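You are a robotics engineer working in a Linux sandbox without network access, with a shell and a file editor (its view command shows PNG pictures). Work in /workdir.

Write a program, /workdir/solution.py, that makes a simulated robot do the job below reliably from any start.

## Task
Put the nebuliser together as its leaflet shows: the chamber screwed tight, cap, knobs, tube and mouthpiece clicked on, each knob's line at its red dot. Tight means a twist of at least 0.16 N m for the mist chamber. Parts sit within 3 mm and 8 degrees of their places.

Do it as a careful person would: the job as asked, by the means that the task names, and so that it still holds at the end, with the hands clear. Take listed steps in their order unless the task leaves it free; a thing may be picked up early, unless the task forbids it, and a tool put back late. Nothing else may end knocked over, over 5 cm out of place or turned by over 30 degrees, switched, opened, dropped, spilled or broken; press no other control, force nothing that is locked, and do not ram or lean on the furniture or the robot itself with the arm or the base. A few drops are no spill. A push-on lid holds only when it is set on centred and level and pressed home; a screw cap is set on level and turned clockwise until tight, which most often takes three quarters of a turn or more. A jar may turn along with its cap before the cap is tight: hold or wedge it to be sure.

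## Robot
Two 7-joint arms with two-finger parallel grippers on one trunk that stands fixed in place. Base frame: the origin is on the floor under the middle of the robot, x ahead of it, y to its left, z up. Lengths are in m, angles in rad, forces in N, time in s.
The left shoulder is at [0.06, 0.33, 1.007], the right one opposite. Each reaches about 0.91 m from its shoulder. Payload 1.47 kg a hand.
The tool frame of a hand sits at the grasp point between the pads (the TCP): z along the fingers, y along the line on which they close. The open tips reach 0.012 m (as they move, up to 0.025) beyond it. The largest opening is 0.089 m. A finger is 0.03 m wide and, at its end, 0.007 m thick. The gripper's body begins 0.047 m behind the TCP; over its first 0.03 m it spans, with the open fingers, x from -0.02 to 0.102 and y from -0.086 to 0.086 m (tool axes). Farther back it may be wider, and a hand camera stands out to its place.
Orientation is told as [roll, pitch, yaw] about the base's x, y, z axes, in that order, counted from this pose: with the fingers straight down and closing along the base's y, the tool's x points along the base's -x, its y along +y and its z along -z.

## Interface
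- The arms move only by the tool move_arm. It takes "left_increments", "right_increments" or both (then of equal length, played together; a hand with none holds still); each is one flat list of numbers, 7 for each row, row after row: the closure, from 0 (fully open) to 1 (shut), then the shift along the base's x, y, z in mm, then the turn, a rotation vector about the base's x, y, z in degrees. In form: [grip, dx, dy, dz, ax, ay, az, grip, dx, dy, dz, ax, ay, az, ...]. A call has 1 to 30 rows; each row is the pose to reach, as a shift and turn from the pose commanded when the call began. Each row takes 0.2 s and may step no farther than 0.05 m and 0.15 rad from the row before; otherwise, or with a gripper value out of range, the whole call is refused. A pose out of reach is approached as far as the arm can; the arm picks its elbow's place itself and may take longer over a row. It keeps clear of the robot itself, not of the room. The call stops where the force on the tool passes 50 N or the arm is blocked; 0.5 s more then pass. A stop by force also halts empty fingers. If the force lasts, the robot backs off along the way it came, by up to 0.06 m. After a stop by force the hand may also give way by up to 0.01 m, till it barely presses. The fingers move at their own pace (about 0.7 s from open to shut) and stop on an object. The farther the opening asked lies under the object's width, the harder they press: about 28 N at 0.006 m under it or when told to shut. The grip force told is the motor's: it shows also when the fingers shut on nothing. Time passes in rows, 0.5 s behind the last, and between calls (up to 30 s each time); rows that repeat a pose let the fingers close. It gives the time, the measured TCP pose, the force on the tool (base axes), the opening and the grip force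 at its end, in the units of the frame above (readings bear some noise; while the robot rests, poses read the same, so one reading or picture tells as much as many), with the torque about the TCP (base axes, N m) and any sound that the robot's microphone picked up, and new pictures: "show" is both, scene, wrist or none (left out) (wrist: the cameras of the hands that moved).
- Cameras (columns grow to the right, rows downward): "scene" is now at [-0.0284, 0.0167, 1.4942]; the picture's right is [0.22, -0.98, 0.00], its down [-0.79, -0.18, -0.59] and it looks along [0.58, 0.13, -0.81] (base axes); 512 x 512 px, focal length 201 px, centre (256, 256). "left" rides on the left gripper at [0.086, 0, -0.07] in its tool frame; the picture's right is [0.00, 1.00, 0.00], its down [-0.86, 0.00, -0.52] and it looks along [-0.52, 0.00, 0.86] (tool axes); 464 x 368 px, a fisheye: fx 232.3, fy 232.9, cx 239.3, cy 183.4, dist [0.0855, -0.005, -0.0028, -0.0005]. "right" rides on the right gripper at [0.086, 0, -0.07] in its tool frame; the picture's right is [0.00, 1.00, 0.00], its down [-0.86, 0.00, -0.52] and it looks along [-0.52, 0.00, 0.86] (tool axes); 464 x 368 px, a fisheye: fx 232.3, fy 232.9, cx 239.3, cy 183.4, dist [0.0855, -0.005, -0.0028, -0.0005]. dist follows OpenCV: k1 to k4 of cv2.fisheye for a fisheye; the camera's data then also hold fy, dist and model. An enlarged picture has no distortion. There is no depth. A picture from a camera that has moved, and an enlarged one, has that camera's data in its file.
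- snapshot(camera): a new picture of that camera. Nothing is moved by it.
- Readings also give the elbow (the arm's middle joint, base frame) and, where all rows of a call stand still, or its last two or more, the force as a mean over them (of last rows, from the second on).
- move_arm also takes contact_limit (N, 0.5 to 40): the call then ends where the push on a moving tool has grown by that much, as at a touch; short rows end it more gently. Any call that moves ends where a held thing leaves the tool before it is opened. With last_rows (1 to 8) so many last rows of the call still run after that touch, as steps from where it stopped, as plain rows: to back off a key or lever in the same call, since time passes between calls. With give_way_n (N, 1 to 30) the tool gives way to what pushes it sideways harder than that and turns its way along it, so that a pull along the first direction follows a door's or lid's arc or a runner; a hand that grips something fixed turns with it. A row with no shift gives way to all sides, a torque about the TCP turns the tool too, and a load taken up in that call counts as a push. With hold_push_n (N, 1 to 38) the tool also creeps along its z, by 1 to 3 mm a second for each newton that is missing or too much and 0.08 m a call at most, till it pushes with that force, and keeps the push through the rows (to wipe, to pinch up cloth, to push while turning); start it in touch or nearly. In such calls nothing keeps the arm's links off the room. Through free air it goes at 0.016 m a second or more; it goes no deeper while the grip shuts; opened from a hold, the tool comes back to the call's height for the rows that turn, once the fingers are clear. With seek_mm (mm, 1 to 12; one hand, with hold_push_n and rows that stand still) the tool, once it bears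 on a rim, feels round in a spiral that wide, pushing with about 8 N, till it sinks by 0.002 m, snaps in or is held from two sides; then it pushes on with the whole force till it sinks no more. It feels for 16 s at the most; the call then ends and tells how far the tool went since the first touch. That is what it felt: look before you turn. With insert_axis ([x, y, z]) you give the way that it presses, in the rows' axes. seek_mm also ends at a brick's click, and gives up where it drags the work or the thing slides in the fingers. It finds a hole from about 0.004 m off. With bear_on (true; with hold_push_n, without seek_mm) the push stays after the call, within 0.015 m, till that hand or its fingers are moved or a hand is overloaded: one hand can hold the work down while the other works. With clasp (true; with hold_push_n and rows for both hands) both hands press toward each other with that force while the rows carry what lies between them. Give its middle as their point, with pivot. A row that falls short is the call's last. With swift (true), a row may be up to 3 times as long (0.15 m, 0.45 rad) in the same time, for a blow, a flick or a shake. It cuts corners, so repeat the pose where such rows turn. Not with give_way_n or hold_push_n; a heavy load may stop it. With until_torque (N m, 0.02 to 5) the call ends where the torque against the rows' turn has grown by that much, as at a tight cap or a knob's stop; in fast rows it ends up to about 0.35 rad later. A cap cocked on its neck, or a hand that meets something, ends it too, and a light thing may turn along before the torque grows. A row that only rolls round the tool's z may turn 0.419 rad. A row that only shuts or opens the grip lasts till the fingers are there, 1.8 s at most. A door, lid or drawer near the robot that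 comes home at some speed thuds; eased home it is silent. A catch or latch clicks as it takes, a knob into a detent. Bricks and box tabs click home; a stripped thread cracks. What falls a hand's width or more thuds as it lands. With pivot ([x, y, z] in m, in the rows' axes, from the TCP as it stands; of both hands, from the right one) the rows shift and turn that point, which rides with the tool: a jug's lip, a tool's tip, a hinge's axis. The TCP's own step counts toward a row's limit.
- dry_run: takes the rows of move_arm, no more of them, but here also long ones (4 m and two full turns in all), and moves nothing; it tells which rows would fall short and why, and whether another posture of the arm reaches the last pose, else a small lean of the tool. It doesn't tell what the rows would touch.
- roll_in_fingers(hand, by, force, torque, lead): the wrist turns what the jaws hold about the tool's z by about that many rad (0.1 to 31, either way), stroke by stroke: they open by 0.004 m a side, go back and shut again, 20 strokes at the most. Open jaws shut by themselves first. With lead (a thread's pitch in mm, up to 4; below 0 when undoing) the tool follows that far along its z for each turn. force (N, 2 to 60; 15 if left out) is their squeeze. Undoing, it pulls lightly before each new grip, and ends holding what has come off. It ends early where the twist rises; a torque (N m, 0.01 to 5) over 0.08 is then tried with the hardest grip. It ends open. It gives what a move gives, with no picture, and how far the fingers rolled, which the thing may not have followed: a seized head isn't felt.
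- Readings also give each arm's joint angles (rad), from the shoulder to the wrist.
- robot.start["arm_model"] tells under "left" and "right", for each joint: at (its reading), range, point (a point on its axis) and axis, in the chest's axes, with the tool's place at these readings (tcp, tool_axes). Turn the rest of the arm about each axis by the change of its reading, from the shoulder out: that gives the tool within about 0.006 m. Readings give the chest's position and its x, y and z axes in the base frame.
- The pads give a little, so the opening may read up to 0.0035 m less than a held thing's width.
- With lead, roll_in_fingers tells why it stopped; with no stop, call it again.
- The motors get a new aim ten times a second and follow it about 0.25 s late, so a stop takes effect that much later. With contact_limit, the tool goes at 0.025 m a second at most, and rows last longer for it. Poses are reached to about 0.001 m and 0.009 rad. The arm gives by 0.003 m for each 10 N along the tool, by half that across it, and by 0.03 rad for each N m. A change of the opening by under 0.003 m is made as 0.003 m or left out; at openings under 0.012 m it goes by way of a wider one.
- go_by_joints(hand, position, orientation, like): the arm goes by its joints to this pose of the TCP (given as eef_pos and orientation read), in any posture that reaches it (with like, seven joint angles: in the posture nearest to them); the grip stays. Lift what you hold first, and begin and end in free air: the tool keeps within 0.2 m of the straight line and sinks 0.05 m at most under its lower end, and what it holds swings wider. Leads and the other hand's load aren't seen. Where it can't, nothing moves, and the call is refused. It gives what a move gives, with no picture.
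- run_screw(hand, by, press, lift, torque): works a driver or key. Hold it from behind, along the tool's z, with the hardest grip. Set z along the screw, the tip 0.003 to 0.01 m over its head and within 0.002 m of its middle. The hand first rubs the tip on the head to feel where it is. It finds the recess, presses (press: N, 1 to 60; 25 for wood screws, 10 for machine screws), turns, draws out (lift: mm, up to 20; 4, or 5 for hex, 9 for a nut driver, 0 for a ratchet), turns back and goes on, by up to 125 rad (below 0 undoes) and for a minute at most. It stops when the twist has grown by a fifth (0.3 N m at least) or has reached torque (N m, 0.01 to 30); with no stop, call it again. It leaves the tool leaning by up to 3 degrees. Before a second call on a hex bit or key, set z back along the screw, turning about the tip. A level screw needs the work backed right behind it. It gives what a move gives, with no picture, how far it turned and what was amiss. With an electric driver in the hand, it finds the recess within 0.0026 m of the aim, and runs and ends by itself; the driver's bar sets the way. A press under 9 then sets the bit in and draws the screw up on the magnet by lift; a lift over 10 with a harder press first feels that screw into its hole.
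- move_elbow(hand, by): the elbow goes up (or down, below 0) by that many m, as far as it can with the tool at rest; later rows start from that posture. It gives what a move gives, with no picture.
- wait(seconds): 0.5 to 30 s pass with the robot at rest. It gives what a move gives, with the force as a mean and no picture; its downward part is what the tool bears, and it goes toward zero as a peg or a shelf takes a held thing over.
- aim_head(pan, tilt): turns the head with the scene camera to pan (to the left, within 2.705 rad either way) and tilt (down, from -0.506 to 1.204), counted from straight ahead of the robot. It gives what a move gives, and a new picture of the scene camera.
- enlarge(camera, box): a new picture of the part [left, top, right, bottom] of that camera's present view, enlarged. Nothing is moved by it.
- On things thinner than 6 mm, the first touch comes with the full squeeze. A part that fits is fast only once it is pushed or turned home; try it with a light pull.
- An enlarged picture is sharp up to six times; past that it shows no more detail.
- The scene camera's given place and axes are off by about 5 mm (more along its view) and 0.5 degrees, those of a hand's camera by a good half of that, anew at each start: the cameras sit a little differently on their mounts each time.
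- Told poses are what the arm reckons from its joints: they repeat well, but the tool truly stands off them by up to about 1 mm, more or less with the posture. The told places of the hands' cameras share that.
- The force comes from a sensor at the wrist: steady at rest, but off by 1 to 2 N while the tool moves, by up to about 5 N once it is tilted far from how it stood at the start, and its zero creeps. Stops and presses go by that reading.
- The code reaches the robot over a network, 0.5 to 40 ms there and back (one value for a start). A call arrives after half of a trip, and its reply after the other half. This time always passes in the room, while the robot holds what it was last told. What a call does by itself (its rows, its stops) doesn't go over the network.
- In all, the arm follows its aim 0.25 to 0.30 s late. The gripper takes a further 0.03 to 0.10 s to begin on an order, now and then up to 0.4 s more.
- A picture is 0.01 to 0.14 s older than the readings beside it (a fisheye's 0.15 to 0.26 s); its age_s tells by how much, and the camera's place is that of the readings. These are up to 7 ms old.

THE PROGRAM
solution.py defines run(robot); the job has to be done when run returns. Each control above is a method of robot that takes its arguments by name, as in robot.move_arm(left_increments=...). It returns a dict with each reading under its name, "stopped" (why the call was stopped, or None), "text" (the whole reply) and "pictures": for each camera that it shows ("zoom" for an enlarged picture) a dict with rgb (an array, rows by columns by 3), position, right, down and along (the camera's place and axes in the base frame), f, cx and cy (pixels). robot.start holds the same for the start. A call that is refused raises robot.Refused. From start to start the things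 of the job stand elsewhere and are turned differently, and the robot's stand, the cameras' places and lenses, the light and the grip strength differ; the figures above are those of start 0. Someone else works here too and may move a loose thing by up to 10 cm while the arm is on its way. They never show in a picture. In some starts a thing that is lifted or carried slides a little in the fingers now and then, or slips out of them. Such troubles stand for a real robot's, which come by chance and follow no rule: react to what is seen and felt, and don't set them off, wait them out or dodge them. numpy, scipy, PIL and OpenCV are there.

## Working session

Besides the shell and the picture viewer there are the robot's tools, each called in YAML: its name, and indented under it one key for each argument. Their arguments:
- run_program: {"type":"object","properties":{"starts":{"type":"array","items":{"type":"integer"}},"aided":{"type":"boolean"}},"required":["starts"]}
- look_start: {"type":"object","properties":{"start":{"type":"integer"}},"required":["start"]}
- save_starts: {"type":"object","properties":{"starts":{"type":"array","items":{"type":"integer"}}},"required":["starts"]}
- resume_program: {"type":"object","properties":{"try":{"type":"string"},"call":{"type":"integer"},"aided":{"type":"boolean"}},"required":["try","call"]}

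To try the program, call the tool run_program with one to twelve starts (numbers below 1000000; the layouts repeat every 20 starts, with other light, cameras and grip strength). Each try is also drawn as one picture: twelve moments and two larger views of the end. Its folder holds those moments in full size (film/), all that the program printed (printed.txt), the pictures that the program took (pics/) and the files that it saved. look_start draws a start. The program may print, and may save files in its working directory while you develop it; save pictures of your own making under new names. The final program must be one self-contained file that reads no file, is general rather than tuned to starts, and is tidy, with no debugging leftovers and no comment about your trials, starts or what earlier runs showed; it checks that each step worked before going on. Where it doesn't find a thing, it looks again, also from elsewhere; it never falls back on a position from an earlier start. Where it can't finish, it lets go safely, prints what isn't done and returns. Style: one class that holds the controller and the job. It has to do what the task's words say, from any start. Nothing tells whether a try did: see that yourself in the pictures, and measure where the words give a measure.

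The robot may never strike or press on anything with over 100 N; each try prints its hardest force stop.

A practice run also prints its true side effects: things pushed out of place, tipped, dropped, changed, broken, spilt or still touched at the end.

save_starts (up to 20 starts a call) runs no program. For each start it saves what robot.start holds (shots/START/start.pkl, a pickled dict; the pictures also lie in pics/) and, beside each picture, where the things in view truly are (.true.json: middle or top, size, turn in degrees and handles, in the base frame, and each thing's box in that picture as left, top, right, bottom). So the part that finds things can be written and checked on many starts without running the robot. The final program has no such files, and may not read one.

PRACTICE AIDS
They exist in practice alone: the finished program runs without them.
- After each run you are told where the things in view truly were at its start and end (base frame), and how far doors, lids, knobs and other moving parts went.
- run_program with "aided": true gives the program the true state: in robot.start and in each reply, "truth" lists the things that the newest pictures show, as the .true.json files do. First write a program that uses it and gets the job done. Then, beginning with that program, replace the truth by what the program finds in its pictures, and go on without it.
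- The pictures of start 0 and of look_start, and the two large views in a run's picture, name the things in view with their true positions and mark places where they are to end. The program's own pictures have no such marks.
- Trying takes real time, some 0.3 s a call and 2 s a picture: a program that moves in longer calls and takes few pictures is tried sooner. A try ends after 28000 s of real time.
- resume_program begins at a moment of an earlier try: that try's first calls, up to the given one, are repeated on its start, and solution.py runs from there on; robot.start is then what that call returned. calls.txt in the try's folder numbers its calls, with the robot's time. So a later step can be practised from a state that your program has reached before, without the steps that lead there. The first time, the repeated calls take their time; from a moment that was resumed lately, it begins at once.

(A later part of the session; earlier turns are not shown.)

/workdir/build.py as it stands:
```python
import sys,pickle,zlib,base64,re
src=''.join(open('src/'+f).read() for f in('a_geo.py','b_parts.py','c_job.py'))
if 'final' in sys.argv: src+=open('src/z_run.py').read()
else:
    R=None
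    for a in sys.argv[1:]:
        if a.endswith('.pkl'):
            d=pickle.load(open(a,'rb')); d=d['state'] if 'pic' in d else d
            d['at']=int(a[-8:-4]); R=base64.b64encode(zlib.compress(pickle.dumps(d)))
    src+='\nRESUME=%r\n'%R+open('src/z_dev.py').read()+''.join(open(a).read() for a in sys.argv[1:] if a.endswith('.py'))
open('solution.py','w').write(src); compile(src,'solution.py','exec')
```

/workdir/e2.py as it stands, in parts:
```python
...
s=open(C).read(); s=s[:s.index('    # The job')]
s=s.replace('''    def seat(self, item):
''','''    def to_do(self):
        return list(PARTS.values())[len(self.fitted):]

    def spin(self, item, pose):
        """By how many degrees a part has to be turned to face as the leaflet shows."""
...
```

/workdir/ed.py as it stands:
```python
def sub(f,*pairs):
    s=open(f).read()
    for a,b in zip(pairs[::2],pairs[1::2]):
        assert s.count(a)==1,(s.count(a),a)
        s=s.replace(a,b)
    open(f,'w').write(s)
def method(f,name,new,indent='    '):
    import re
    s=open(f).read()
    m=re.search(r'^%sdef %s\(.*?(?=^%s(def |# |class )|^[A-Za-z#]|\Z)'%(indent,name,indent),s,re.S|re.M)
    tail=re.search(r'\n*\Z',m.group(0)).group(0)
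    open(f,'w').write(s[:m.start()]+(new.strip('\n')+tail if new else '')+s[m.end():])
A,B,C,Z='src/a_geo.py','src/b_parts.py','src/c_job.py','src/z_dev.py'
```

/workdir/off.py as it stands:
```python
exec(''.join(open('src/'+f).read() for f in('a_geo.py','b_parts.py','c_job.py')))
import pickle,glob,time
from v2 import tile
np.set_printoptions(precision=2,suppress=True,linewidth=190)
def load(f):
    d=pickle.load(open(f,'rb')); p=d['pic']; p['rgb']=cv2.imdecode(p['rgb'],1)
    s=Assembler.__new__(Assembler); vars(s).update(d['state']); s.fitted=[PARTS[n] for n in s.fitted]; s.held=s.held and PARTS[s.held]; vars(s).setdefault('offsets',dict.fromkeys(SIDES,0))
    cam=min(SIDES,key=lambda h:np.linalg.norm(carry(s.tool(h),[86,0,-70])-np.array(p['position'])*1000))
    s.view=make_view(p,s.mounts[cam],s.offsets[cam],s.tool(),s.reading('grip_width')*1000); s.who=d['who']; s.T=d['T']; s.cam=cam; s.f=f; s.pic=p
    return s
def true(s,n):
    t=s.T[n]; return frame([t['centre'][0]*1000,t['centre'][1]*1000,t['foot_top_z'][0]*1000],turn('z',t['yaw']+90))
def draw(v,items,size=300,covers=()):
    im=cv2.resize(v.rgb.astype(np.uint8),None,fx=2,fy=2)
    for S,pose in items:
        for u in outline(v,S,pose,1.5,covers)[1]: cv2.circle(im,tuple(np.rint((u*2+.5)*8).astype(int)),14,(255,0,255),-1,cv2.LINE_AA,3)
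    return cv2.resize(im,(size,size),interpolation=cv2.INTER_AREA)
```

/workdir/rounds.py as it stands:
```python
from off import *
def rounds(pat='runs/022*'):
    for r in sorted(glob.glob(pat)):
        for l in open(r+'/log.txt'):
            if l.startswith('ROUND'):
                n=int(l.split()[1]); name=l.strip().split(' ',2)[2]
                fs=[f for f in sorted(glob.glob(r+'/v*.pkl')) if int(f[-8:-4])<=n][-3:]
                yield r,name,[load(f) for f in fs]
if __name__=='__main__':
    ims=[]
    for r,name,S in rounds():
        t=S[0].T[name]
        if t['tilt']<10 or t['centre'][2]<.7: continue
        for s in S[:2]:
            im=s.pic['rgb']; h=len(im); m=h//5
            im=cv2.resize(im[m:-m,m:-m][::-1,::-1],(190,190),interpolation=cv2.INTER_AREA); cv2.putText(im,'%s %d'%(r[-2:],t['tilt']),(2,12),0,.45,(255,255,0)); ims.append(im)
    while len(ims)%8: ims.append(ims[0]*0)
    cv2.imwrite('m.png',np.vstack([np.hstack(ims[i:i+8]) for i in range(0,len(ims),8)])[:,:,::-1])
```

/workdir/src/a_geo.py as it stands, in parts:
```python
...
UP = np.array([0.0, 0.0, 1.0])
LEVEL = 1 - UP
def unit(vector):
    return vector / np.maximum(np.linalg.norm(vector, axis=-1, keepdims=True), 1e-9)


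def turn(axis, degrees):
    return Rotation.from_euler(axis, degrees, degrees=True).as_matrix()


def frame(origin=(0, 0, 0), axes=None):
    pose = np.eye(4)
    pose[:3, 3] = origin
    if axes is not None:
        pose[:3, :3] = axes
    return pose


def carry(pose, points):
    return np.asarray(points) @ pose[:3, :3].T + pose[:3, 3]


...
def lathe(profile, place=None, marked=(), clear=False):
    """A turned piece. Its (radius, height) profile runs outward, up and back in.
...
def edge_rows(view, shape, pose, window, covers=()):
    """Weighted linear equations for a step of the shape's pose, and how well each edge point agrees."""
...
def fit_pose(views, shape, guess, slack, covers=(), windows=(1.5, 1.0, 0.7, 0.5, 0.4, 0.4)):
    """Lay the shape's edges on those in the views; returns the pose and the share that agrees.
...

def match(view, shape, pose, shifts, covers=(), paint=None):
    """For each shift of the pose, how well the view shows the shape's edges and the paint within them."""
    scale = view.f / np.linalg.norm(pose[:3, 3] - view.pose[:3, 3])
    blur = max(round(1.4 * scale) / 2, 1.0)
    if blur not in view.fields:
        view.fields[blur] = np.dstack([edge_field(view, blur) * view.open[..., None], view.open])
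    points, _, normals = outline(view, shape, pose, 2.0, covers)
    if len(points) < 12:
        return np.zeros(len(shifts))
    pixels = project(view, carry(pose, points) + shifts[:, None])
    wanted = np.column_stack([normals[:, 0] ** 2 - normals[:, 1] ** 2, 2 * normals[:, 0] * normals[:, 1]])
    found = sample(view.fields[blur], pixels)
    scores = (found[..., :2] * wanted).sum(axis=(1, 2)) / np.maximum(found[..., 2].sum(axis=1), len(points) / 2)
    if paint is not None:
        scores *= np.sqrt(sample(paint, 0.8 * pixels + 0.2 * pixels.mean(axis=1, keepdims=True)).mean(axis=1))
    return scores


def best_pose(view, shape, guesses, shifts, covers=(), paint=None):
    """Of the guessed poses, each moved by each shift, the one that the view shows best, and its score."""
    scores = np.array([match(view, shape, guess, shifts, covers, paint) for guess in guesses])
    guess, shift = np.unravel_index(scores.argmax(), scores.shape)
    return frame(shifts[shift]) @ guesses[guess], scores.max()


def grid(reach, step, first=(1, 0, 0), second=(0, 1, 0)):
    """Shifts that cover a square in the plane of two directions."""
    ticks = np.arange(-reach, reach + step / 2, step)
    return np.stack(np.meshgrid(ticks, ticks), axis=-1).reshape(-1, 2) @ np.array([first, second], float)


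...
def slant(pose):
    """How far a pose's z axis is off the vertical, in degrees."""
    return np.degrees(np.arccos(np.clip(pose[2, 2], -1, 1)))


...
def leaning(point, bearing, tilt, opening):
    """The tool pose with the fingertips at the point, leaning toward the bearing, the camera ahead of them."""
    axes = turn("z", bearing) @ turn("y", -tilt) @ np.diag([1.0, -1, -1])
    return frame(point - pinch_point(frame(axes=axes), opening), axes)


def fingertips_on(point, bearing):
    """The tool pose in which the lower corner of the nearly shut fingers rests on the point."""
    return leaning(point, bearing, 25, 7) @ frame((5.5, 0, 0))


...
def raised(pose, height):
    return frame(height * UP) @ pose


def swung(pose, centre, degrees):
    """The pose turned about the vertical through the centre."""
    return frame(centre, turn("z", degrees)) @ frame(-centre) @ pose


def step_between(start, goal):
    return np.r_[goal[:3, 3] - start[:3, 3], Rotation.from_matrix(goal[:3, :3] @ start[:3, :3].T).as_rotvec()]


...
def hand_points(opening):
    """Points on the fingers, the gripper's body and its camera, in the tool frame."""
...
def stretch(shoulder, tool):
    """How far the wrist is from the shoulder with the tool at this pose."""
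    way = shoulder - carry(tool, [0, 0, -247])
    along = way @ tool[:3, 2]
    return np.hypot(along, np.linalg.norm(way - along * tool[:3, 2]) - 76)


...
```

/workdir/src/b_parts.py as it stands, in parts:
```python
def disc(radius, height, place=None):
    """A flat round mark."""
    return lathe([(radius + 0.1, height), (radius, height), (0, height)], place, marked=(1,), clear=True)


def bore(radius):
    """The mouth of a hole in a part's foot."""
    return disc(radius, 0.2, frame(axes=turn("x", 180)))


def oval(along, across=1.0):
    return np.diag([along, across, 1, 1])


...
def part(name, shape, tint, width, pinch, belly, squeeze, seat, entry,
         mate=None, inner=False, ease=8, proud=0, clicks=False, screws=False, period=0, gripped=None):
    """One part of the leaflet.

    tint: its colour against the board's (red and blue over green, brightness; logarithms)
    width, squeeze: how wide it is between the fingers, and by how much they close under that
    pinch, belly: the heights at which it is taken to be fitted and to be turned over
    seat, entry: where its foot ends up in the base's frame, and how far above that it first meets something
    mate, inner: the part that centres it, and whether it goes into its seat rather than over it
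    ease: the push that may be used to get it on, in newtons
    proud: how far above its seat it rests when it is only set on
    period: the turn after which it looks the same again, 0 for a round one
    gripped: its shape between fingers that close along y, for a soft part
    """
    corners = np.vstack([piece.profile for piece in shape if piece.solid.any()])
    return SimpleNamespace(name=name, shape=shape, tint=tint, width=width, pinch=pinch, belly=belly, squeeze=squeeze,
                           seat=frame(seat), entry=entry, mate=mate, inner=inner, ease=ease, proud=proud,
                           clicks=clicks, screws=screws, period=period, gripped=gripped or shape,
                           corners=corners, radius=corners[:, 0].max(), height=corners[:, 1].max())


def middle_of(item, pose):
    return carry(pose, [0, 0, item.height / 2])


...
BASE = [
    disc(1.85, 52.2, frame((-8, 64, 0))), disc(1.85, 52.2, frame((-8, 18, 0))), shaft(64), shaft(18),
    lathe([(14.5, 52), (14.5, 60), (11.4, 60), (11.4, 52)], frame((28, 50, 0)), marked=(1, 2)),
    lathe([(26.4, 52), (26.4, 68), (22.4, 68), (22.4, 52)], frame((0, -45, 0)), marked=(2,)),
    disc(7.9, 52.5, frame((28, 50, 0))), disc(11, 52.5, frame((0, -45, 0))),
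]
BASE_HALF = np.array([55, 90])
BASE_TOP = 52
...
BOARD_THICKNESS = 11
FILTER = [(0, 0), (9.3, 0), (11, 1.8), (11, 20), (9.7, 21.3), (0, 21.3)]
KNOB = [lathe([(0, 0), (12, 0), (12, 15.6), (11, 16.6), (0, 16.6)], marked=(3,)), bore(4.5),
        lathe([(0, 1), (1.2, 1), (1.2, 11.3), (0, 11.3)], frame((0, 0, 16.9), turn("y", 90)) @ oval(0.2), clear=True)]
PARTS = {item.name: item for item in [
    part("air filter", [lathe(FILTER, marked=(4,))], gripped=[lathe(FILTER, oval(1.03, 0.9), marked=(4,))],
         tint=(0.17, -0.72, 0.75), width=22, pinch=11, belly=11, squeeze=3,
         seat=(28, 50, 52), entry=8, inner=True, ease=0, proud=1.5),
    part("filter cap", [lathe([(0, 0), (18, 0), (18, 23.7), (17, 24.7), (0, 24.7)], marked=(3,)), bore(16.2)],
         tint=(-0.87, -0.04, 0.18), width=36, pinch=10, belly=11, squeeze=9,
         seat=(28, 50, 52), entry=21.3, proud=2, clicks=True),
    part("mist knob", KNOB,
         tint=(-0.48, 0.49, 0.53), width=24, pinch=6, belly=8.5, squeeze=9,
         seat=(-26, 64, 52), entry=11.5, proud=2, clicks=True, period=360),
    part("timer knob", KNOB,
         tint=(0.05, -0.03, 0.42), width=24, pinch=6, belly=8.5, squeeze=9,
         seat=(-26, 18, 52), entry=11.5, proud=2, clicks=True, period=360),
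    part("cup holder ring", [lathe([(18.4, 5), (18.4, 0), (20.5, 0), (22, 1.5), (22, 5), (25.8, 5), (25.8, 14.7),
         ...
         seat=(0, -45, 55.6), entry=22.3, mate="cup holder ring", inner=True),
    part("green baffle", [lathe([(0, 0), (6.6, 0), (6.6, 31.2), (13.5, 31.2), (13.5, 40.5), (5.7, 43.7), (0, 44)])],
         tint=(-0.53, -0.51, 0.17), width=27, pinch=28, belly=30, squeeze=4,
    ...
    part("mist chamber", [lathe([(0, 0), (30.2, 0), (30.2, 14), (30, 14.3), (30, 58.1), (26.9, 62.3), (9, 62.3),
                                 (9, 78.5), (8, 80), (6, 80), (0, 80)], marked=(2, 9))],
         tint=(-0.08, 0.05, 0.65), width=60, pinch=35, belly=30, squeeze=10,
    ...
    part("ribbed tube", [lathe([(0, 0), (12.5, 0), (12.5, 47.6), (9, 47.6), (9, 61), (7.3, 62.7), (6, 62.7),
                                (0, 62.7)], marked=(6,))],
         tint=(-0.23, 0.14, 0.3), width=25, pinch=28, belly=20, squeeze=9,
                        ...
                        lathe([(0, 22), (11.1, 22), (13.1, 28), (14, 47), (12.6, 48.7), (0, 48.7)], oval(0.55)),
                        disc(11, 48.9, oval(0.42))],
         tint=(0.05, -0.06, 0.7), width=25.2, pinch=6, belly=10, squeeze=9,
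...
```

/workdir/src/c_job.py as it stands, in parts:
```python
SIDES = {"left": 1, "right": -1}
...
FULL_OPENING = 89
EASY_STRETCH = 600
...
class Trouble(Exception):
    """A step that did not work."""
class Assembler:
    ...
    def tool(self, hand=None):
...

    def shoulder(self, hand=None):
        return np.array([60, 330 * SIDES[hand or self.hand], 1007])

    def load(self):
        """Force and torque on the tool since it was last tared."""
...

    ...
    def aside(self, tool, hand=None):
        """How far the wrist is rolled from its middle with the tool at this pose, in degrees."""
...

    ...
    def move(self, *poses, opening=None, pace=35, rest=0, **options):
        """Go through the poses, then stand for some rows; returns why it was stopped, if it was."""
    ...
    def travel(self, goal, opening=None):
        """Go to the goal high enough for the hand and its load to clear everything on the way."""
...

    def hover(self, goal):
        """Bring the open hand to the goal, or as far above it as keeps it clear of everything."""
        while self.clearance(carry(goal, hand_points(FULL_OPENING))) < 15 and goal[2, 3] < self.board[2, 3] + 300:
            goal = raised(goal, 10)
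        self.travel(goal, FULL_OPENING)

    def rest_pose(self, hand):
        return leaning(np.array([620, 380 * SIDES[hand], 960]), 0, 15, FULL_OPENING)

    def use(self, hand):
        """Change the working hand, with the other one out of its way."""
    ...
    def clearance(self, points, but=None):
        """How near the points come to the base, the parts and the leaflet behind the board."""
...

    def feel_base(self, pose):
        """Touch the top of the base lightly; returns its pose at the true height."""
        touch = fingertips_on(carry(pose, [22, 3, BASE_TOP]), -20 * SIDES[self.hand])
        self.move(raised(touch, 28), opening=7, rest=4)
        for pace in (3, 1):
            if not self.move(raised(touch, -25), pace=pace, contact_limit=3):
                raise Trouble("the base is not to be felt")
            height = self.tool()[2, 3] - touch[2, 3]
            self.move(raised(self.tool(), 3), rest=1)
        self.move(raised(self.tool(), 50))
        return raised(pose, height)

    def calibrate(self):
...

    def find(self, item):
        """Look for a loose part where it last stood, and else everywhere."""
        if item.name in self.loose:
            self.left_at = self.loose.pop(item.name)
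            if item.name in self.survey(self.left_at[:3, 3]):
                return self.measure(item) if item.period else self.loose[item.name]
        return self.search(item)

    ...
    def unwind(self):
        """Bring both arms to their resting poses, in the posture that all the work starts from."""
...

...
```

View /workdir/m.png

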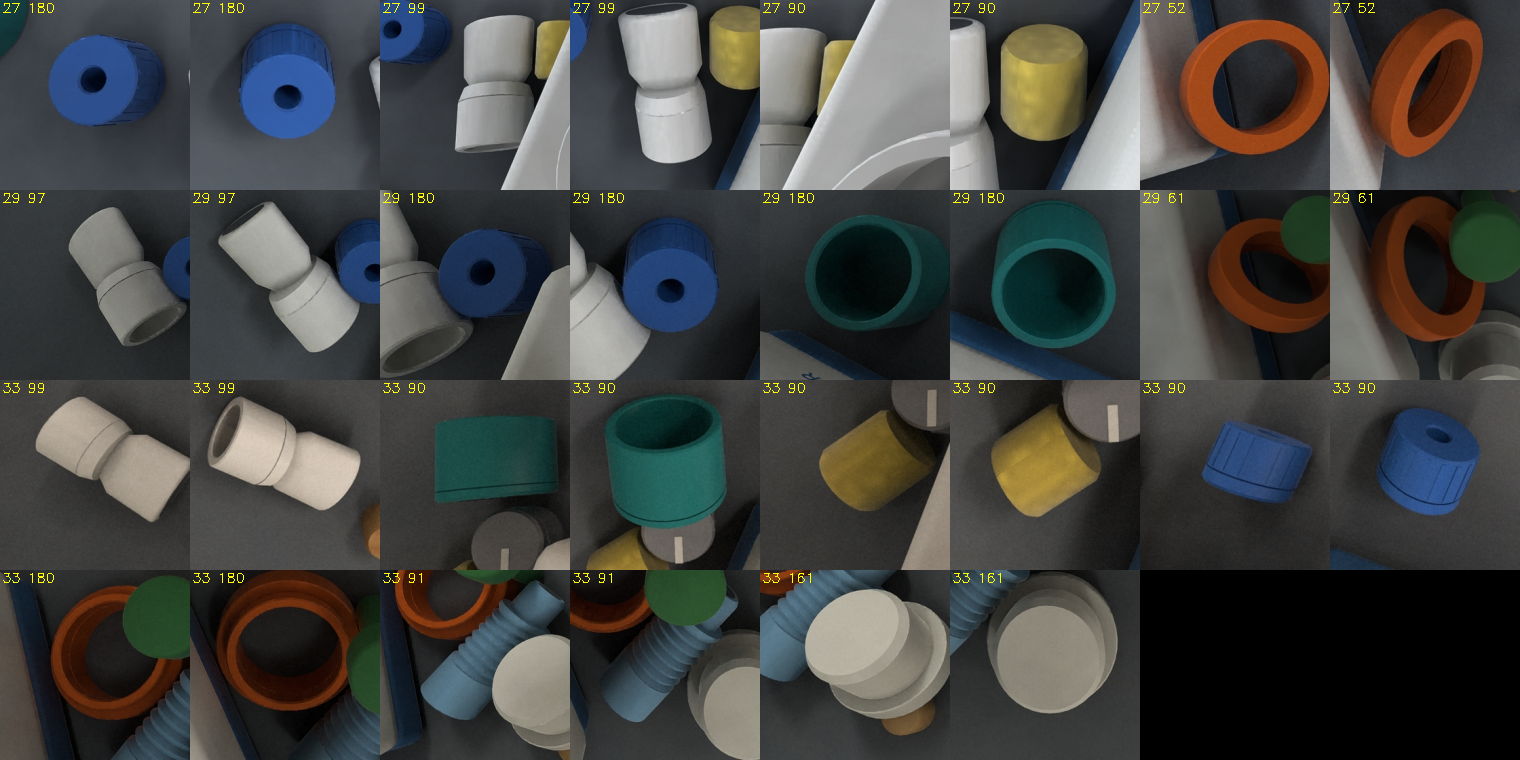

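```bash
cd /workdir && cat > e8.py <<'E'
from ed import *
sub(B,'bore(4.5)','bore(3.3)','bore(16.2)','bore(15.1)',
'(5.7, 43.7), (0, 44)])],','(5.7, 43.7), (0, 44)]),\n                          bore(3.6)],',
'(0, 80)], marked=(2, 9))],','(0, 80)], marked=(2, 9)), bore(27)],',
'(0, 62.7)], marked=(6,))],','(0, 62.7)], marked=(6,)), bore(9.4)],',
'disc(11, 48.9, oval(0.42))],','disc(11, 48.9, oval(0.42)), bore(9.4)],',
'BASE_HALF =','''HOUSING = [lathe([(0, 0), (radius, 0), (radius, 51), (0, 51)], frame((x * (55 - radius), y * (90 - radius), 0)))
           for radius, x in ((55, 0), (18, -1), (18, 1)) for y in (-1, 0, 1)]
BASE_HALF =''','FILTER =','''ATTITUDES = [turn("z", bearing) @ turn("y", lean) for lean in (0, 20, 40, 60, 77, 90, 100, 120, 140, 160, 180)
             for bearing in np.linspace(0, 360, 1 + int(23.5 * np.sin(np.radians(lean))), endpoint=False)]
FILTER =''')
method(C,'feel_base','''
    def feel_base(self, pose):
        """Touch the top of the base lightly; returns its pose at the true height."""
        touch = fingertips_on(carry(pose, [22, 3, BASE_TOP]), -20 * SIDES[self.hand])
        self.move(raised(touch, 35), opening=7, rest=4)
        touched = self.move(raised(touch, -25), pace=2.5, contact_limit=3)
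        height = self.tool()[2, 3] - touch[2, 3]
        self.move(raised(self.tool(), 50))
        if not touched:
            raise Trouble("the base is not to be felt")
        return raised(pose, height)
''')
method(C,'hover','''
    def hover(self, goal):
        """Bring the open hand to the goal, or as near as it reaches while it keeps clear of everything."""
        for _ in range(40):
            if self.clearance(carry(goal, hand_points(FULL_OPENING))) < 15:
                goal = raised(goal, 10)
            elif stretch(self.shoulder(), goal) > EASY_STRETCH + 15:
                goal = frame(10 * unit((self.shoulder() - goal[:3, 3]) * LEVEL)) @ goal
        self.travel(goal, FULL_OPENING)
''')
sub(C,'''    def find(self, item):''','''    def examine(self, item, middle, views):
        """The pose of a part whose middle is near the point, however it lies, and the share of it that is seen."""
        covers = self.covers(item) + [(BASE + HOUSING, self.base)]
        shifts = np.vstack([grid(7.5, 1.5) + UP * height for height in range(-8, 13, 4)])
        rough = []
        for axes in ATTITUDES:
            pose = frame(middle - axes[:, 2] * item.height / 2, axes)
            scores = sum(match(view, item.shape, pose, shifts, coarse=True) for view in views)
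            rough.append((scores.max(), frame(shifts[scores.argmax()]) @ pose))
        fine = []
        for _, pose in sorted(rough, key=lambda found: -found[0])[:4]:
            for flip in (np.eye(4), frame(UP * item.height, turn("y", 180))):
                pose, share = fit_pose(views, item.shape, pose @ flip, [3, 3, 3, 0.2, 0.2, 0.2], covers,
                                       windows=(2.5, 2, 1.5, 1, 0.7, 0.5, 0.4))
                agree = np.concatenate([edge_rows(view, item.shape, pose, 0.4, covers)[2] for view in views])
                fine.append(((agree - 0.35).sum(), pose, share))
        self.dbg = fine
        return max(fine, key=lambda found: found[0])[1:]

    def find(self, item):''')
sub(A,'def match(view, shape, pose, shifts, covers=(), paint=None):','def match(view, shape, pose, shifts, covers=(), paint=None, coarse=False):',
'blur = max(round(1.4 * scale) / 2, 1.0)','blur = max(round((2.8 if coarse else 1.4) * scale) / 2, 1.0)')
E
python3 e8.py; cat > t3.py <<'E'
from rounds import *
from multiprocessing import Pool
import os
cv2.setNumThreads(1)
def job(a):
    r,name,S=a; s=S[-1]; item=PARTS[name]; t=S[0].T[name]
    V=[x.view for x in S]; t0=time.time()
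    mid=np.array(t['centre'])*1000+np.random.default_rng(1).uniform(-3,3,3)
    pose,share=s.examine(item,mid,V)
    alt=max([m for m,p,_ in s.dbg if p[:3,2]@pose[:3,2]<0.5]+[-999]); best=max(m for m,_,_ in s.dbg)
    print(r[-2:],name.ljust(16),'tilt',t['tilt'],'got %.0f'%slant(pose),'err',middle_of(item,pose)-np.array(t['centre'])*1000,'share %.2f merit %.0f alt %.0f  %.0fs'%(share,best,alt,time.time()-t0),flush=True)
    im=draw(V[1],[(item.shape,pose)],300)[55:-55,55:-55].copy(); cv2.putText(im,'%s %d'%(r[-2:],t['tilt']),(2,12),0,.45,(255,255,0)); return im
if __name__=='__main__':
    print(os.cpu_count())
    ims=Pool(4).map(job,list(rounds()),1)
    while len(ims)%7: ims.append(ims[0]*0)
    cv2.imwrite('m.png',np.vstack([np.hstack(ims[i:i+7]) for i in range(0,len(ims),7)])[:,:,::-1])
E
OMP_NUM_THREADS=1 python3 t3.py
```

```text
2
27 air filter       tilt 90 got 174 err [-0.12 -0.09  1.02] share 0.57 merit 52 alt 47  8s
27 mist knob        tilt 180 got 179 err [ 0.24  0.99 -0.22] share 0.56 merit 79 alt 31  10s
27 filter cap       tilt 0 got 1 err [ 0.81  0.13 -0.82] share 0.35 merit 5 alt -7  13s
27 mouthpiece       tilt 99 got 99 err [ 0.81  1.33 -1.28] share 0.65 merit 219 alt 47  15s
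29 timer knob       tilt 0 got 0 err [-0.02  0.34  0.33] share 0.81 merit 290 alt 178  9s
27 ribbed tube      tilt 0 got 0 err [0.32 0.77 0.62] share 0.67 merit 230 alt -8  12s
27 cup holder ring  tilt 52 got 120 err [2.84 4.47 1.25] share 0.33 merit -16 alt -100  16s
29 air filter       tilt 0 got 0 err [0.29 0.61 0.02] share 0.85 merit 228 alt 159  6s
27 mist chamber     tilt 0 got 0 err [ 0.59  1.2  -0.48] share 0.68 merit 500 alt -190  25s
29 mist knob        tilt 180 got 179 err [-0.32  0.04 -0.36] share 0.83 merit 181 alt 107  10s
29 mouthpiece       tilt 97 got 97 err [ 0.1   0.13 -0.12] share 0.79 merit 365 alt 14  15s
29 filter cap       tilt 180 got 180 err [-0.52  0.94 -0.24] share 0.85 merit 369 alt 210  12s
29 ribbed tube      tilt 0 got 0 err [-0.44 -0.23  0.37] share 0.79 merit 313 alt 93  13s
29 green baffle     tilt 0 got 1 err [ 0.   -0.69 -0.68] share 0.64 merit 118 alt -155  11s
29 cup holder ring  tilt 61 got 61 err [-0.43  0.06  0.47] share 0.70 merit 340 alt 31  18s
33 air filter       tilt 90 got 90 err [0.49 1.56 0.63] share 0.58 merit 90 alt 86  7s
33 filter cap       tilt 90 got 90 err [-0.36  0.8   0.74] share 0.63 merit 182 alt 176  14s
33 mouthpiece       tilt 99 got 98 err [0.3  1.36 0.8 ] share 0.58 merit 190 alt 21  19s
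33 timer knob       tilt 0 got 15 err [-1.08  0.69  1.82] share 0.39 merit 23 alt 20  11s
33 mist knob        tilt 90 got 90 err [0.5  2.   0.94] share 0.52 merit 86 alt 81  10s
33 ribbed tube      tilt 91 got 90 err [-1.37  3.78  1.83] share 0.24 merit -76 alt -95  12s
33 green baffle     tilt 0 got 0 err [-2.69  3.63 -1.  ] share 0.57 merit 94 alt -150  10s
33 cup holder ring  tilt 180 got 179 err [-1.54  2.97 -2.07] share 0.34 merit -11 alt -88  16s
33 mist chamber     tilt 0 got 1 err [0.43 2.57 1.05] share 0.54 merit 300 alt -218  22s
33 medicine cup     tilt 161 got 161 err [-1.5   4.33 -1.77] share 0.42 merit 46 alt -184  8s
```

View /workdir/m.png

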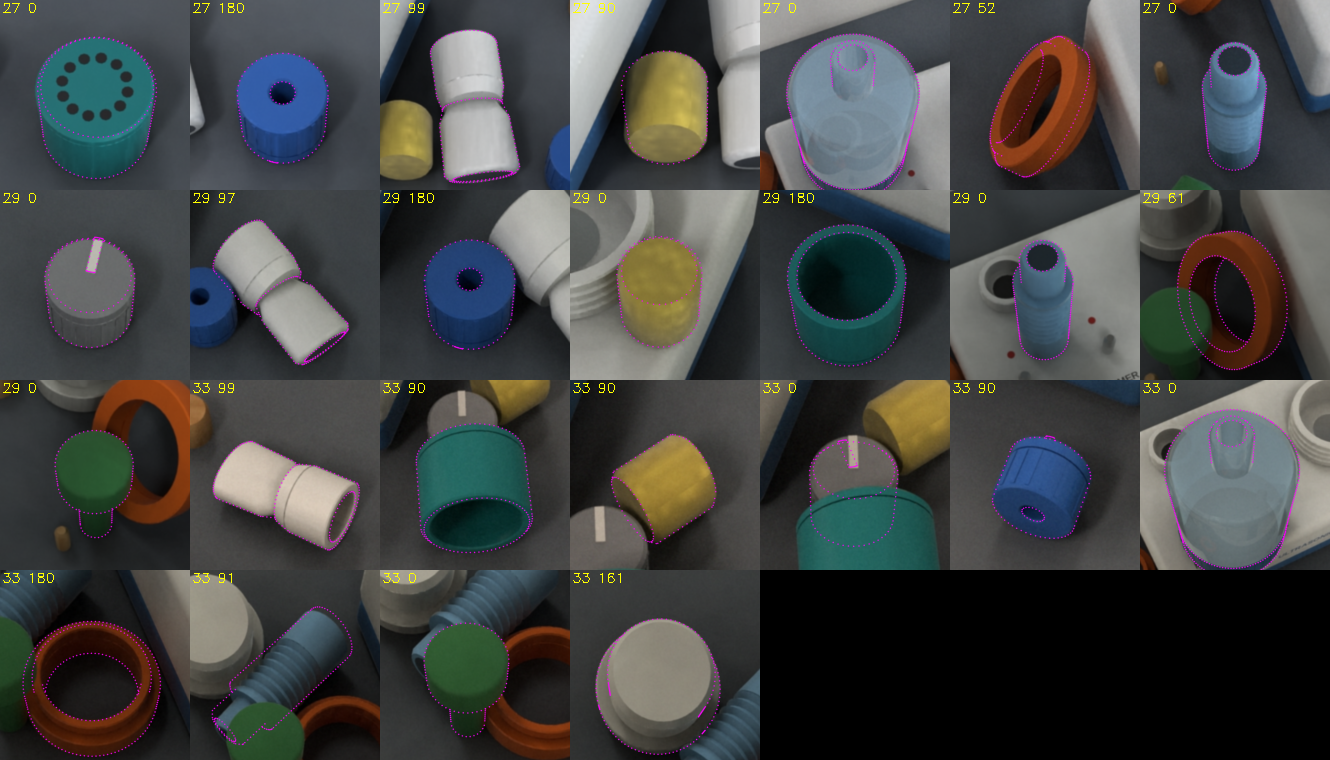

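```bash
cd /workdir && cat > e9.py <<'E'
from ed import *
sub(B,'(0, 16.6)], marked=(3,))','(0, 16.6)], marked=(1, 3))','(0, 24.7)], marked=(3,))','(0, 24.7)], marked=(1, 3))','[lathe(FILTER, marked=(4,))]','[lathe(FILTER, marked=(1, 4))]')
sub(A,'def grid(','''def aligned(view, shape, pose, covers):
    """The view with its camera shifted by the little that lays the shape, at this pose, on the picture."""
    across = view.pose[:3, :2]
    seen, _ = best_pose(view, shape, [pose], grid(2.5, 0.5, *across.T), covers)
    seen, _ = fit_pose([view], shape, seen, np.vstack([across, np.zeros((3, 2))]), covers, windows=(0.6,))
    return SimpleNamespace(**dict(vars(view), pose=frame(pose[:3, 3] - seen[:3, 3]) @ view.pose))


def grid(''')
method(C,'examine','''
    def examine(self, item, middle, views):
        """The pose of a part whose middle is near the point, however it lies, and the share of it that is seen."""
        covers = self.covers(item) + [(BASE + HOUSING, self.base)]
        shifts = np.vstack([grid(7.5, 1.5) + UP * height for height in range(-8, 13, 4)])
        rough, fine = [], []
        for axes in ATTITUDES:
            pose = frame(middle - axes[:, 2] * item.height / 2, axes)
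            each = np.array([match(view, item.shape, pose, shifts, coarse=True) for view in views])
            scores = each.sum(axis=0) + each.max(axis=1).sum()
            rough.append((scores.max(), frame(shifts[scores.argmax()]) @ pose))
        for _ in range(4):
            guess = max(rough, key=lambda found: found[0])[1]
            rough = [found for found in rough if abs(found[1][:3, 2] @ guess[:3, 2]) < 0.9]
            for pose in (guess, guess @ frame(UP * item.height, turn("y", 180))):
                for windows in ((2.5, 2, 1.5, 1), (1, 0.7), (0.5, 0.4)):
                    shifted = [aligned(view, item.shape, pose, covers) for view in views]
                    pose, share = fit_pose(shifted, item.shape, pose, [3, 3, 3, 0.2, 0.2, 0.2], covers, windows)
                merit = sum((edge_rows(view, item.shape, pose, 0.4, covers)[2] - 0.4).sum() for view in shifted)
                fine.append((merit, pose, share))
        self.dbg = fine
        return max(fine, key=lambda found: found[0])[1:]
''')
E
python3 e9.py; OMP_NUM_THREADS=1 python3 t3.py | sort
```

```text
2
27 air filter       tilt 90 got 92 err [-0.24 -1.44  1.45] share 0.76 merit 101 alt 97  10s
27 cup holder ring  tilt 52 got 120 err [1.6  2.57 1.74] share 0.33 merit -53 alt -59  20s
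27 filter cap       tilt 0 got 179 err [ 1.54 -0.41 -1.93] share 0.65 merit 215 alt 175  16s
27 mist chamber     tilt 0 got 0 err [ 1.6   1.32 -1.67] share 0.69 merit 422 alt -132  30s
27 mist knob        tilt 180 got 179 err [ 0.09  1.11 -1.88] share 0.89 merit 243 alt 34  13s
27 mouthpiece       tilt 99 got 100 err [-0.03  1.18 -2.36] share 0.78 merit 268 alt 18  18s
27 ribbed tube      tilt 0 got 0 err [ 0.06 -0.22  1.55] share 0.92 merit 381 alt 27  16s
29 air filter       tilt 0 got 0 err [-0.06  1.14 -2.  ] share 0.80 merit 181 alt 94  10s
29 cup holder ring  tilt 61 got 61 err [-1.12  0.75  1.58] share 0.68 merit 286 alt -125  20s
29 filter cap       tilt 180 got 180 err [ 0.    1.16 -2.18] share 0.80 merit 354 alt 74  15s
29 green baffle     tilt 0 got 1 err [ 0.01 -0.56 -1.85] share 0.71 merit 131 alt -164  12s
29 mist knob        tilt 180 got 180 err [ 0.15 -0.3  -1.95] share 0.84 merit 210 alt 37  13s
29 mouthpiece       tilt 97 got 97 err [-0.29  0.98 -1.67] share 0.82 merit 346 alt -12  19s
29 ribbed tube      tilt 0 got 0 err [-0.08 -0.45  1.82] share 0.85 merit 330 alt -36  16s
29 timer knob       tilt 0 got 0 err [ 0.19 -0.24  1.62] share 0.81 merit 264 alt 190  12s
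33 air filter       tilt 90 got 90 err [0.19 1.05 1.47] share 0.83 merit 174 alt 148  12s
33 cup holder ring  tilt 180 got 179 err [-1.81  2.68 -1.72] share 0.45 merit 50 alt -57  24s
33 filter cap       tilt 90 got 90 err [0.13 1.08 1.15] share 0.86 merit 313 alt 258  15s
33 green baffle     tilt 0 got 1 err [-3.03  4.11 -1.48] share 0.76 merit 154 alt -153  14s
33 medicine cup     tilt 161 got 161 err [-1.39  4.27 -2.32] share 0.65 merit 162 alt -218  12s
33 mist chamber     tilt 0 got 1 err [0.31 2.79 1.12] share 0.77 merit 590 alt -196  31s
33 mist knob        tilt 90 got 91 err [-0.    2.4   1.55] share 0.51 merit 59 alt 59  14s
33 mouthpiece       tilt 99 got 100 err [0.66 1.09 0.95] share 0.52 merit 97 alt -47  18s
33 ribbed tube      tilt 91 got 100 err [-0.15  2.43 -2.14] share 0.36 merit -29 alt -93  19s
33 timer knob       tilt 0 got 0 err [0.09 1.07 1.85] share 0.65 merit 141 alt 52  16s
```

```bash
cd /workdir && cat > e9.py <<'E'
from ed import *
sub(B,', bore(3.3),',',',', bore(15.1)]',']',',\n                          bore(3.6)],','],',', bore(27)]',']','marked=(6,)), bore(9.4)]','marked=(6,))]','oval(0.42)), bore(9.4)]','oval(0.42))]',
'''def bore(radius):
    """The mouth of a hole in a part's foot."""
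    return disc(radius, 0.2, frame(axes=turn("x", 180)))


''','','mate=None, inner=False, ease=8,','bore=0, mate=None, inner=False, ease=8,',
'    mate, inner: the','    bore: the radius of the hole in its foot\n    mate, inner: the',
'''    return SimpleNamespace(name=name''','''    mouth = [disc(bore, 0.2, frame(axes=turn("x", 180)))] if bore else None
    return SimpleNamespace(name=name''','entry=entry, mate=mate,','entry=entry, mouth=mouth, mate=mate,',
'entry=21.3,','entry=21.3, bore=15.1,','64, 52), entry=11.5,','64, 52), entry=11.5, bore=3.3,','18, 52), entry=11.5,','18, 52), entry=11.5, bore=3.3,')
sub(C,'''                for windows in ((2.5, 2, 1.5, 1), (1, 0.7), (0.5, 0.4)):
                    shifted = [aligned(view, item.shape, pose, covers) for view in views]
                    pose, share = fit_pose(shifted, item.shape, pose, [3, 3, 3, 0.2, 0.2, 0.2], covers, windows)
                merit = sum((edge_rows(view, item.shape, pose, 0.4, covers)[2] - 0.4).sum() for view in shifted)
                fine.append((merit, pose, share))
''','''                shifted = views
                for windows in ((3, 2.5, 2, 1.5, 1), (1.5, 1, 0.7), (0.6, 0.5)):
                    pose, share = fit_pose(shifted, item.shape, pose, [3, 3, 3, 0.2, 0.2, 0.2], covers, windows)
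                    shifted = [aligned(view, item.shape, pose, covers) for view in views]
                mouths = [edge_rows(view, item.mouth, pose, 0.5, covers)[2] for view in shifted if item.mouth]
                fine.append((share + sum(0.4 * (agree.mean() - 0.45) for agree in mouths if len(agree)), pose, share))
''')
sub('t3.py','merit %.0f alt %.0f','merit %.2f alt %.2f')
E
python3 e9.py; OMP_NUM_THREADS=1 python3 t3.py | sort
```

```text
2
27 air filter       tilt 90 got 90 err [ 0.43 -0.12  0.13] share 0.93 merit 0.93 alt 0.88  11s
27 cup holder ring  tilt 52 got 122 err [1.24 2.77 1.86] share 0.30 merit 0.30 alt 0.30  25s
27 filter cap       tilt 0 got 3 err [ 0.15  0.18 -0.22] share 0.58 merit 0.58 alt 0.42  15s
27 mist chamber     tilt 0 got 0 err [ 0.68  1.14 -0.53] share 0.86 merit 0.86 alt 0.41  31s
27 mist knob        tilt 180 got 179 err [0.16 0.93 0.03] share 0.94 merit 1.58 alt 0.54  13s
27 mouthpiece       tilt 99 got 99 err [ 0.31  0.81 -0.9 ] share 0.94 merit 0.94 alt 0.44  17s
27 ribbed tube      tilt 0 got 0 err [0.45 0.69 0.51] share 0.96 merit 0.96 alt 0.53  18s
29 air filter       tilt 0 got 0 err [ 0.25  0.64 -0.01] share 0.82 merit 0.82 alt 0.65  12s
29 cup holder ring  tilt 61 got 61 err [-0.38 -0.08  0.31] share 0.79 merit 0.79 alt 0.22  24s
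29 filter cap       tilt 180 got 180 err [-0.46  1.   -0.25] share 0.90 merit 1.52 alt 0.59  17s
29 green baffle     tilt 0 got 1 err [ 0.03 -0.65 -0.54] share 0.73 merit 0.73 alt 0.13  14s
29 mist knob        tilt 180 got 180 err [-0.37  0.01 -0.25] share 0.83 merit 1.49 alt 0.52  14s
29 mouthpiece       tilt 97 got 97 err [ 0.18  0.1  -0.31] share 0.82 merit 0.82 alt 0.36  25s
29 ribbed tube      tilt 0 got 0 err [-0.43 -0.22  0.39] share 0.89 merit 0.89 alt 0.47  19s
29 timer knob       tilt 0 got 0 err [-0.04  0.47  0.08] share 0.82 merit 0.82 alt 0.49  14s
33 air filter       tilt 90 got 90 err [0.48 1.67 0.59] share 0.87 merit 0.87 alt 0.86  11s
33 cup holder ring  tilt 180 got 179 err [-1.6   3.01 -1.9 ] share 0.44 merit 0.44 alt 0.40  22s
33 filter cap       tilt 90 got 90 err [0.1  1.   0.09] share 0.69 merit 0.86 alt 0.85  14s
33 green baffle     tilt 0 got 0 err [-2.78  3.65 -0.94] share 0.82 merit 0.82 alt 0.17  13s
33 medicine cup     tilt 161 got 161 err [-1.71  4.25 -1.95] share 0.67 merit 0.67 alt 0.19  11s
33 mist chamber     tilt 0 got 0 err [0.57 2.57 0.66] share 0.86 merit 0.86 alt 0.36  28s
33 mist knob        tilt 90 got 90 err [0.64 2.07 0.63] share 0.64 merit 0.90 alt 0.47  12s
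33 mouthpiece       tilt 99 got 99 err [0.22 1.4  0.68] share 0.88 merit 0.88 alt 0.40  20s
33 ribbed tube      tilt 91 got 140 err [ 6.65 -1.4  -9.77] share 0.30 merit 0.30 alt 0.24  15s
33 timer knob       tilt 0 got 0 err [0.17 1.43 1.5 ] share 0.63 merit 0.63 alt 0.26  12s
```

View /workdir/m.png

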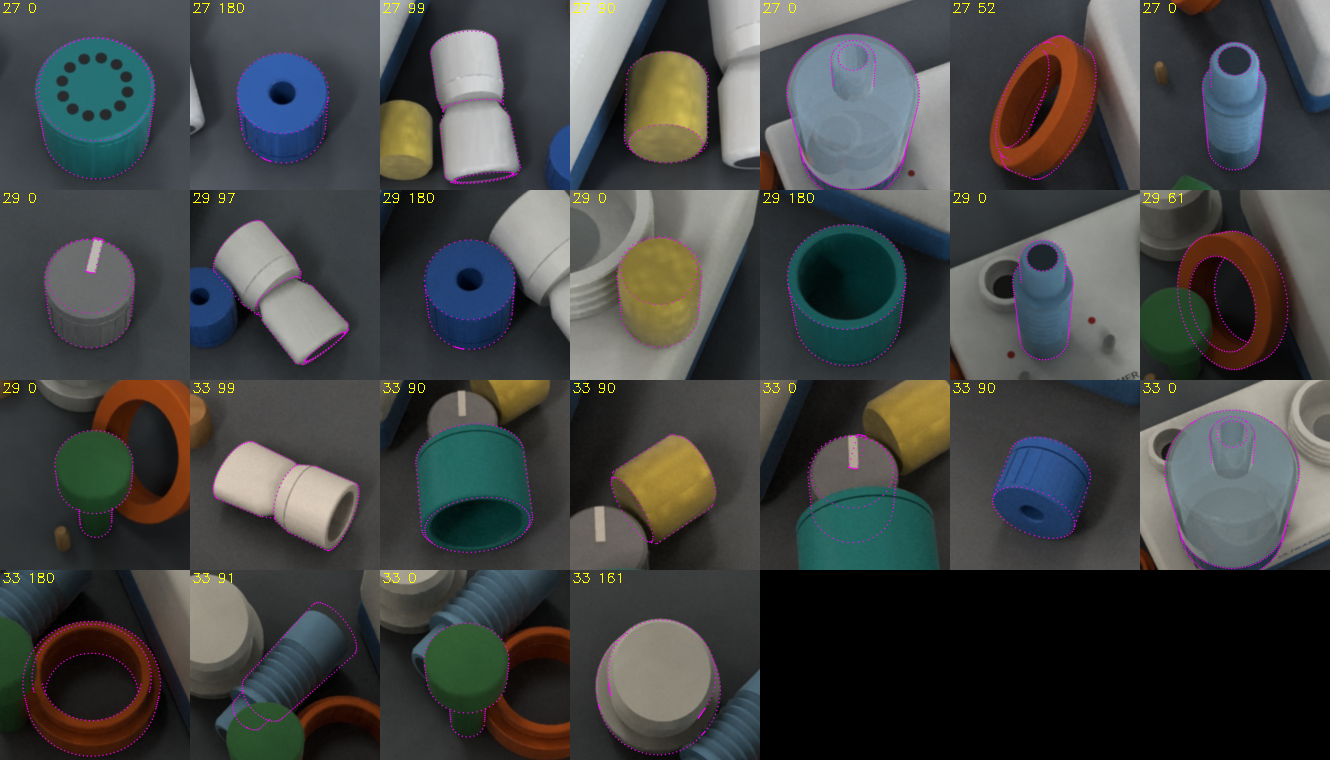

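```bash
cd /workdir && cat > t2.py <<'E'
from rounds import *
ims=[]
for r,name,S in rounds():
    if name=='cup holder ring' and r[-2:]!='29' or (name=='ribbed tube' and r[-2:]=='33'):
        for s in S:
            im=s.pic['rgb']; m=len(im)//6
            ims.append(np.clip(cv2.resize(im[m:-m,m:-m],(330,330),interpolation=cv2.INTER_CUBIC)*1.6,0,255).astype(np.uint8))
cv2.imwrite('m.png',np.vstack([np.hstack(ims[i:i+3]) for i in range(0,len(ims),3)])[:,:,::-1])
E
python3 t2.py
```

```text
(no output)
```

View /workdir/m.png

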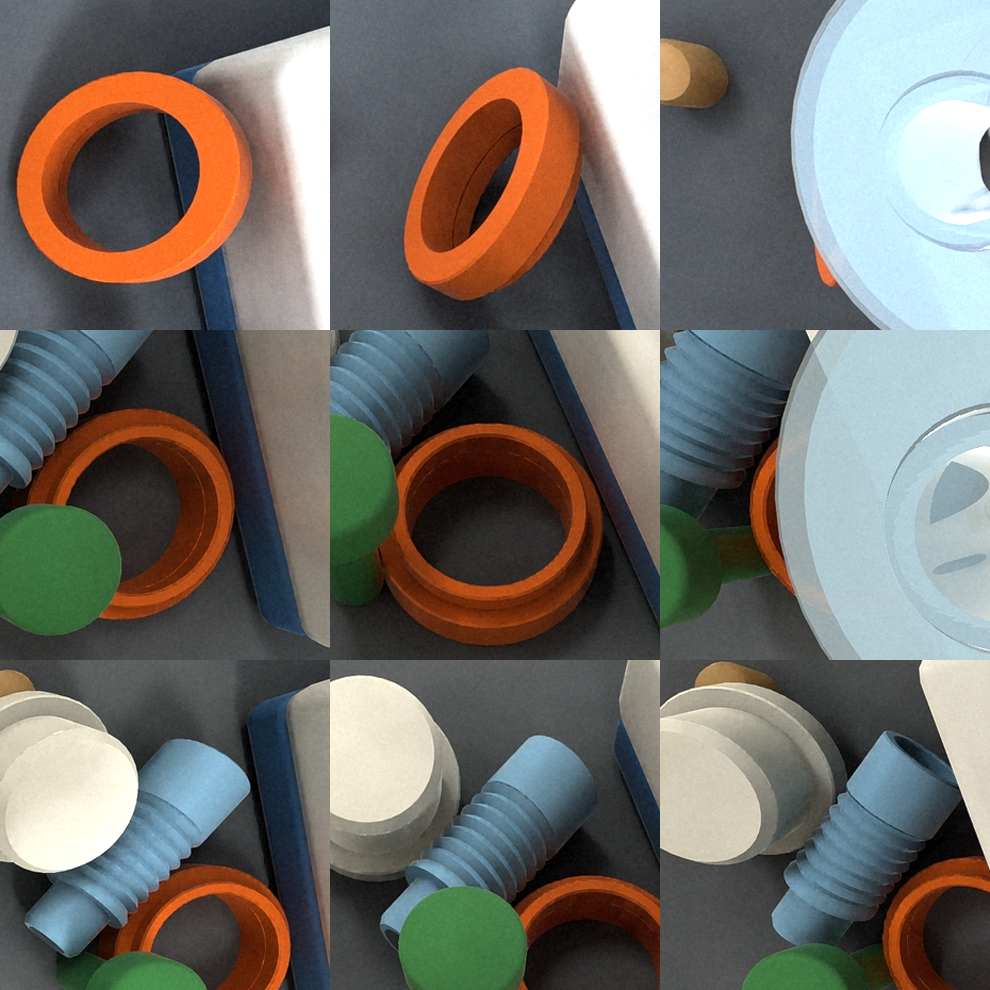

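```bash
cd /workdir && python3 - <<'E'
import pickle,glob
d=pickle.load(open(sorted(glob.glob('shots/*/start.pkl'))[0],'rb'))
for h in('left','right'):
    m=d['arm_model'][h]
    print(h,[ (j['range']) for j in (m['joints'] if 'joints' in m else m)])
E
cat > x1.py <<'E'

def experiment(s):
    s.unwind()
    for hand in SIDES:
        s.hand = hand; shown = 0
        for place in ((570, 20), (570, 20 + 150 * SIDES[hand]), (680, 20 + 130 * SIDES[hand]), (780, 20 + 200 * SIDES[hand])):
            print(hand, place)
            for tilt in (-20, 45, 70):
                line = ''
                for bearing in range(-180, 180, 30):
                    goal = leaning(np.array([*place, 762.]), bearing, tilt, 30); start = s.tool()
                    up = raised(leaning(np.array([*place, 762.]), bearing, np.clip(tilt, 0, 30), 30), 70)
                    swing = s.aside(goal) - s.aside(start)
                    way = [swung(start, start[:3, 3], swing / 2), up, raised(goal, 60), goal]
                    rows = [float(v) for p in way for st in [step_between(start, p)] for v in (0.5, *st[:3], *np.degrees(st[3:]))]
                    r = s.robot.dry_run(**{hand + '_increments': rows})
                    if shown < 3 and hand == 'left' and bearing % 90 == 0: print(r); shown += 1
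                    t = r['text']
                    bad = 'row 4' in t or '4 (' in t
                    line += ' %4d%s' % (stretch(s.shoulder(), goal), ('S' if 'stretched' in t else 'J' if 'joint' in t else 'B') if bad else '~' if 'short by' in t else ' ')
                print('  %4d' % tilt, line)
E
python3 build.py x1.py
```

```text
Traceback (most recent call last):
  File "<stdin>", line 5, in <module>
TypeError: string indices must be integers, not 'str'
```

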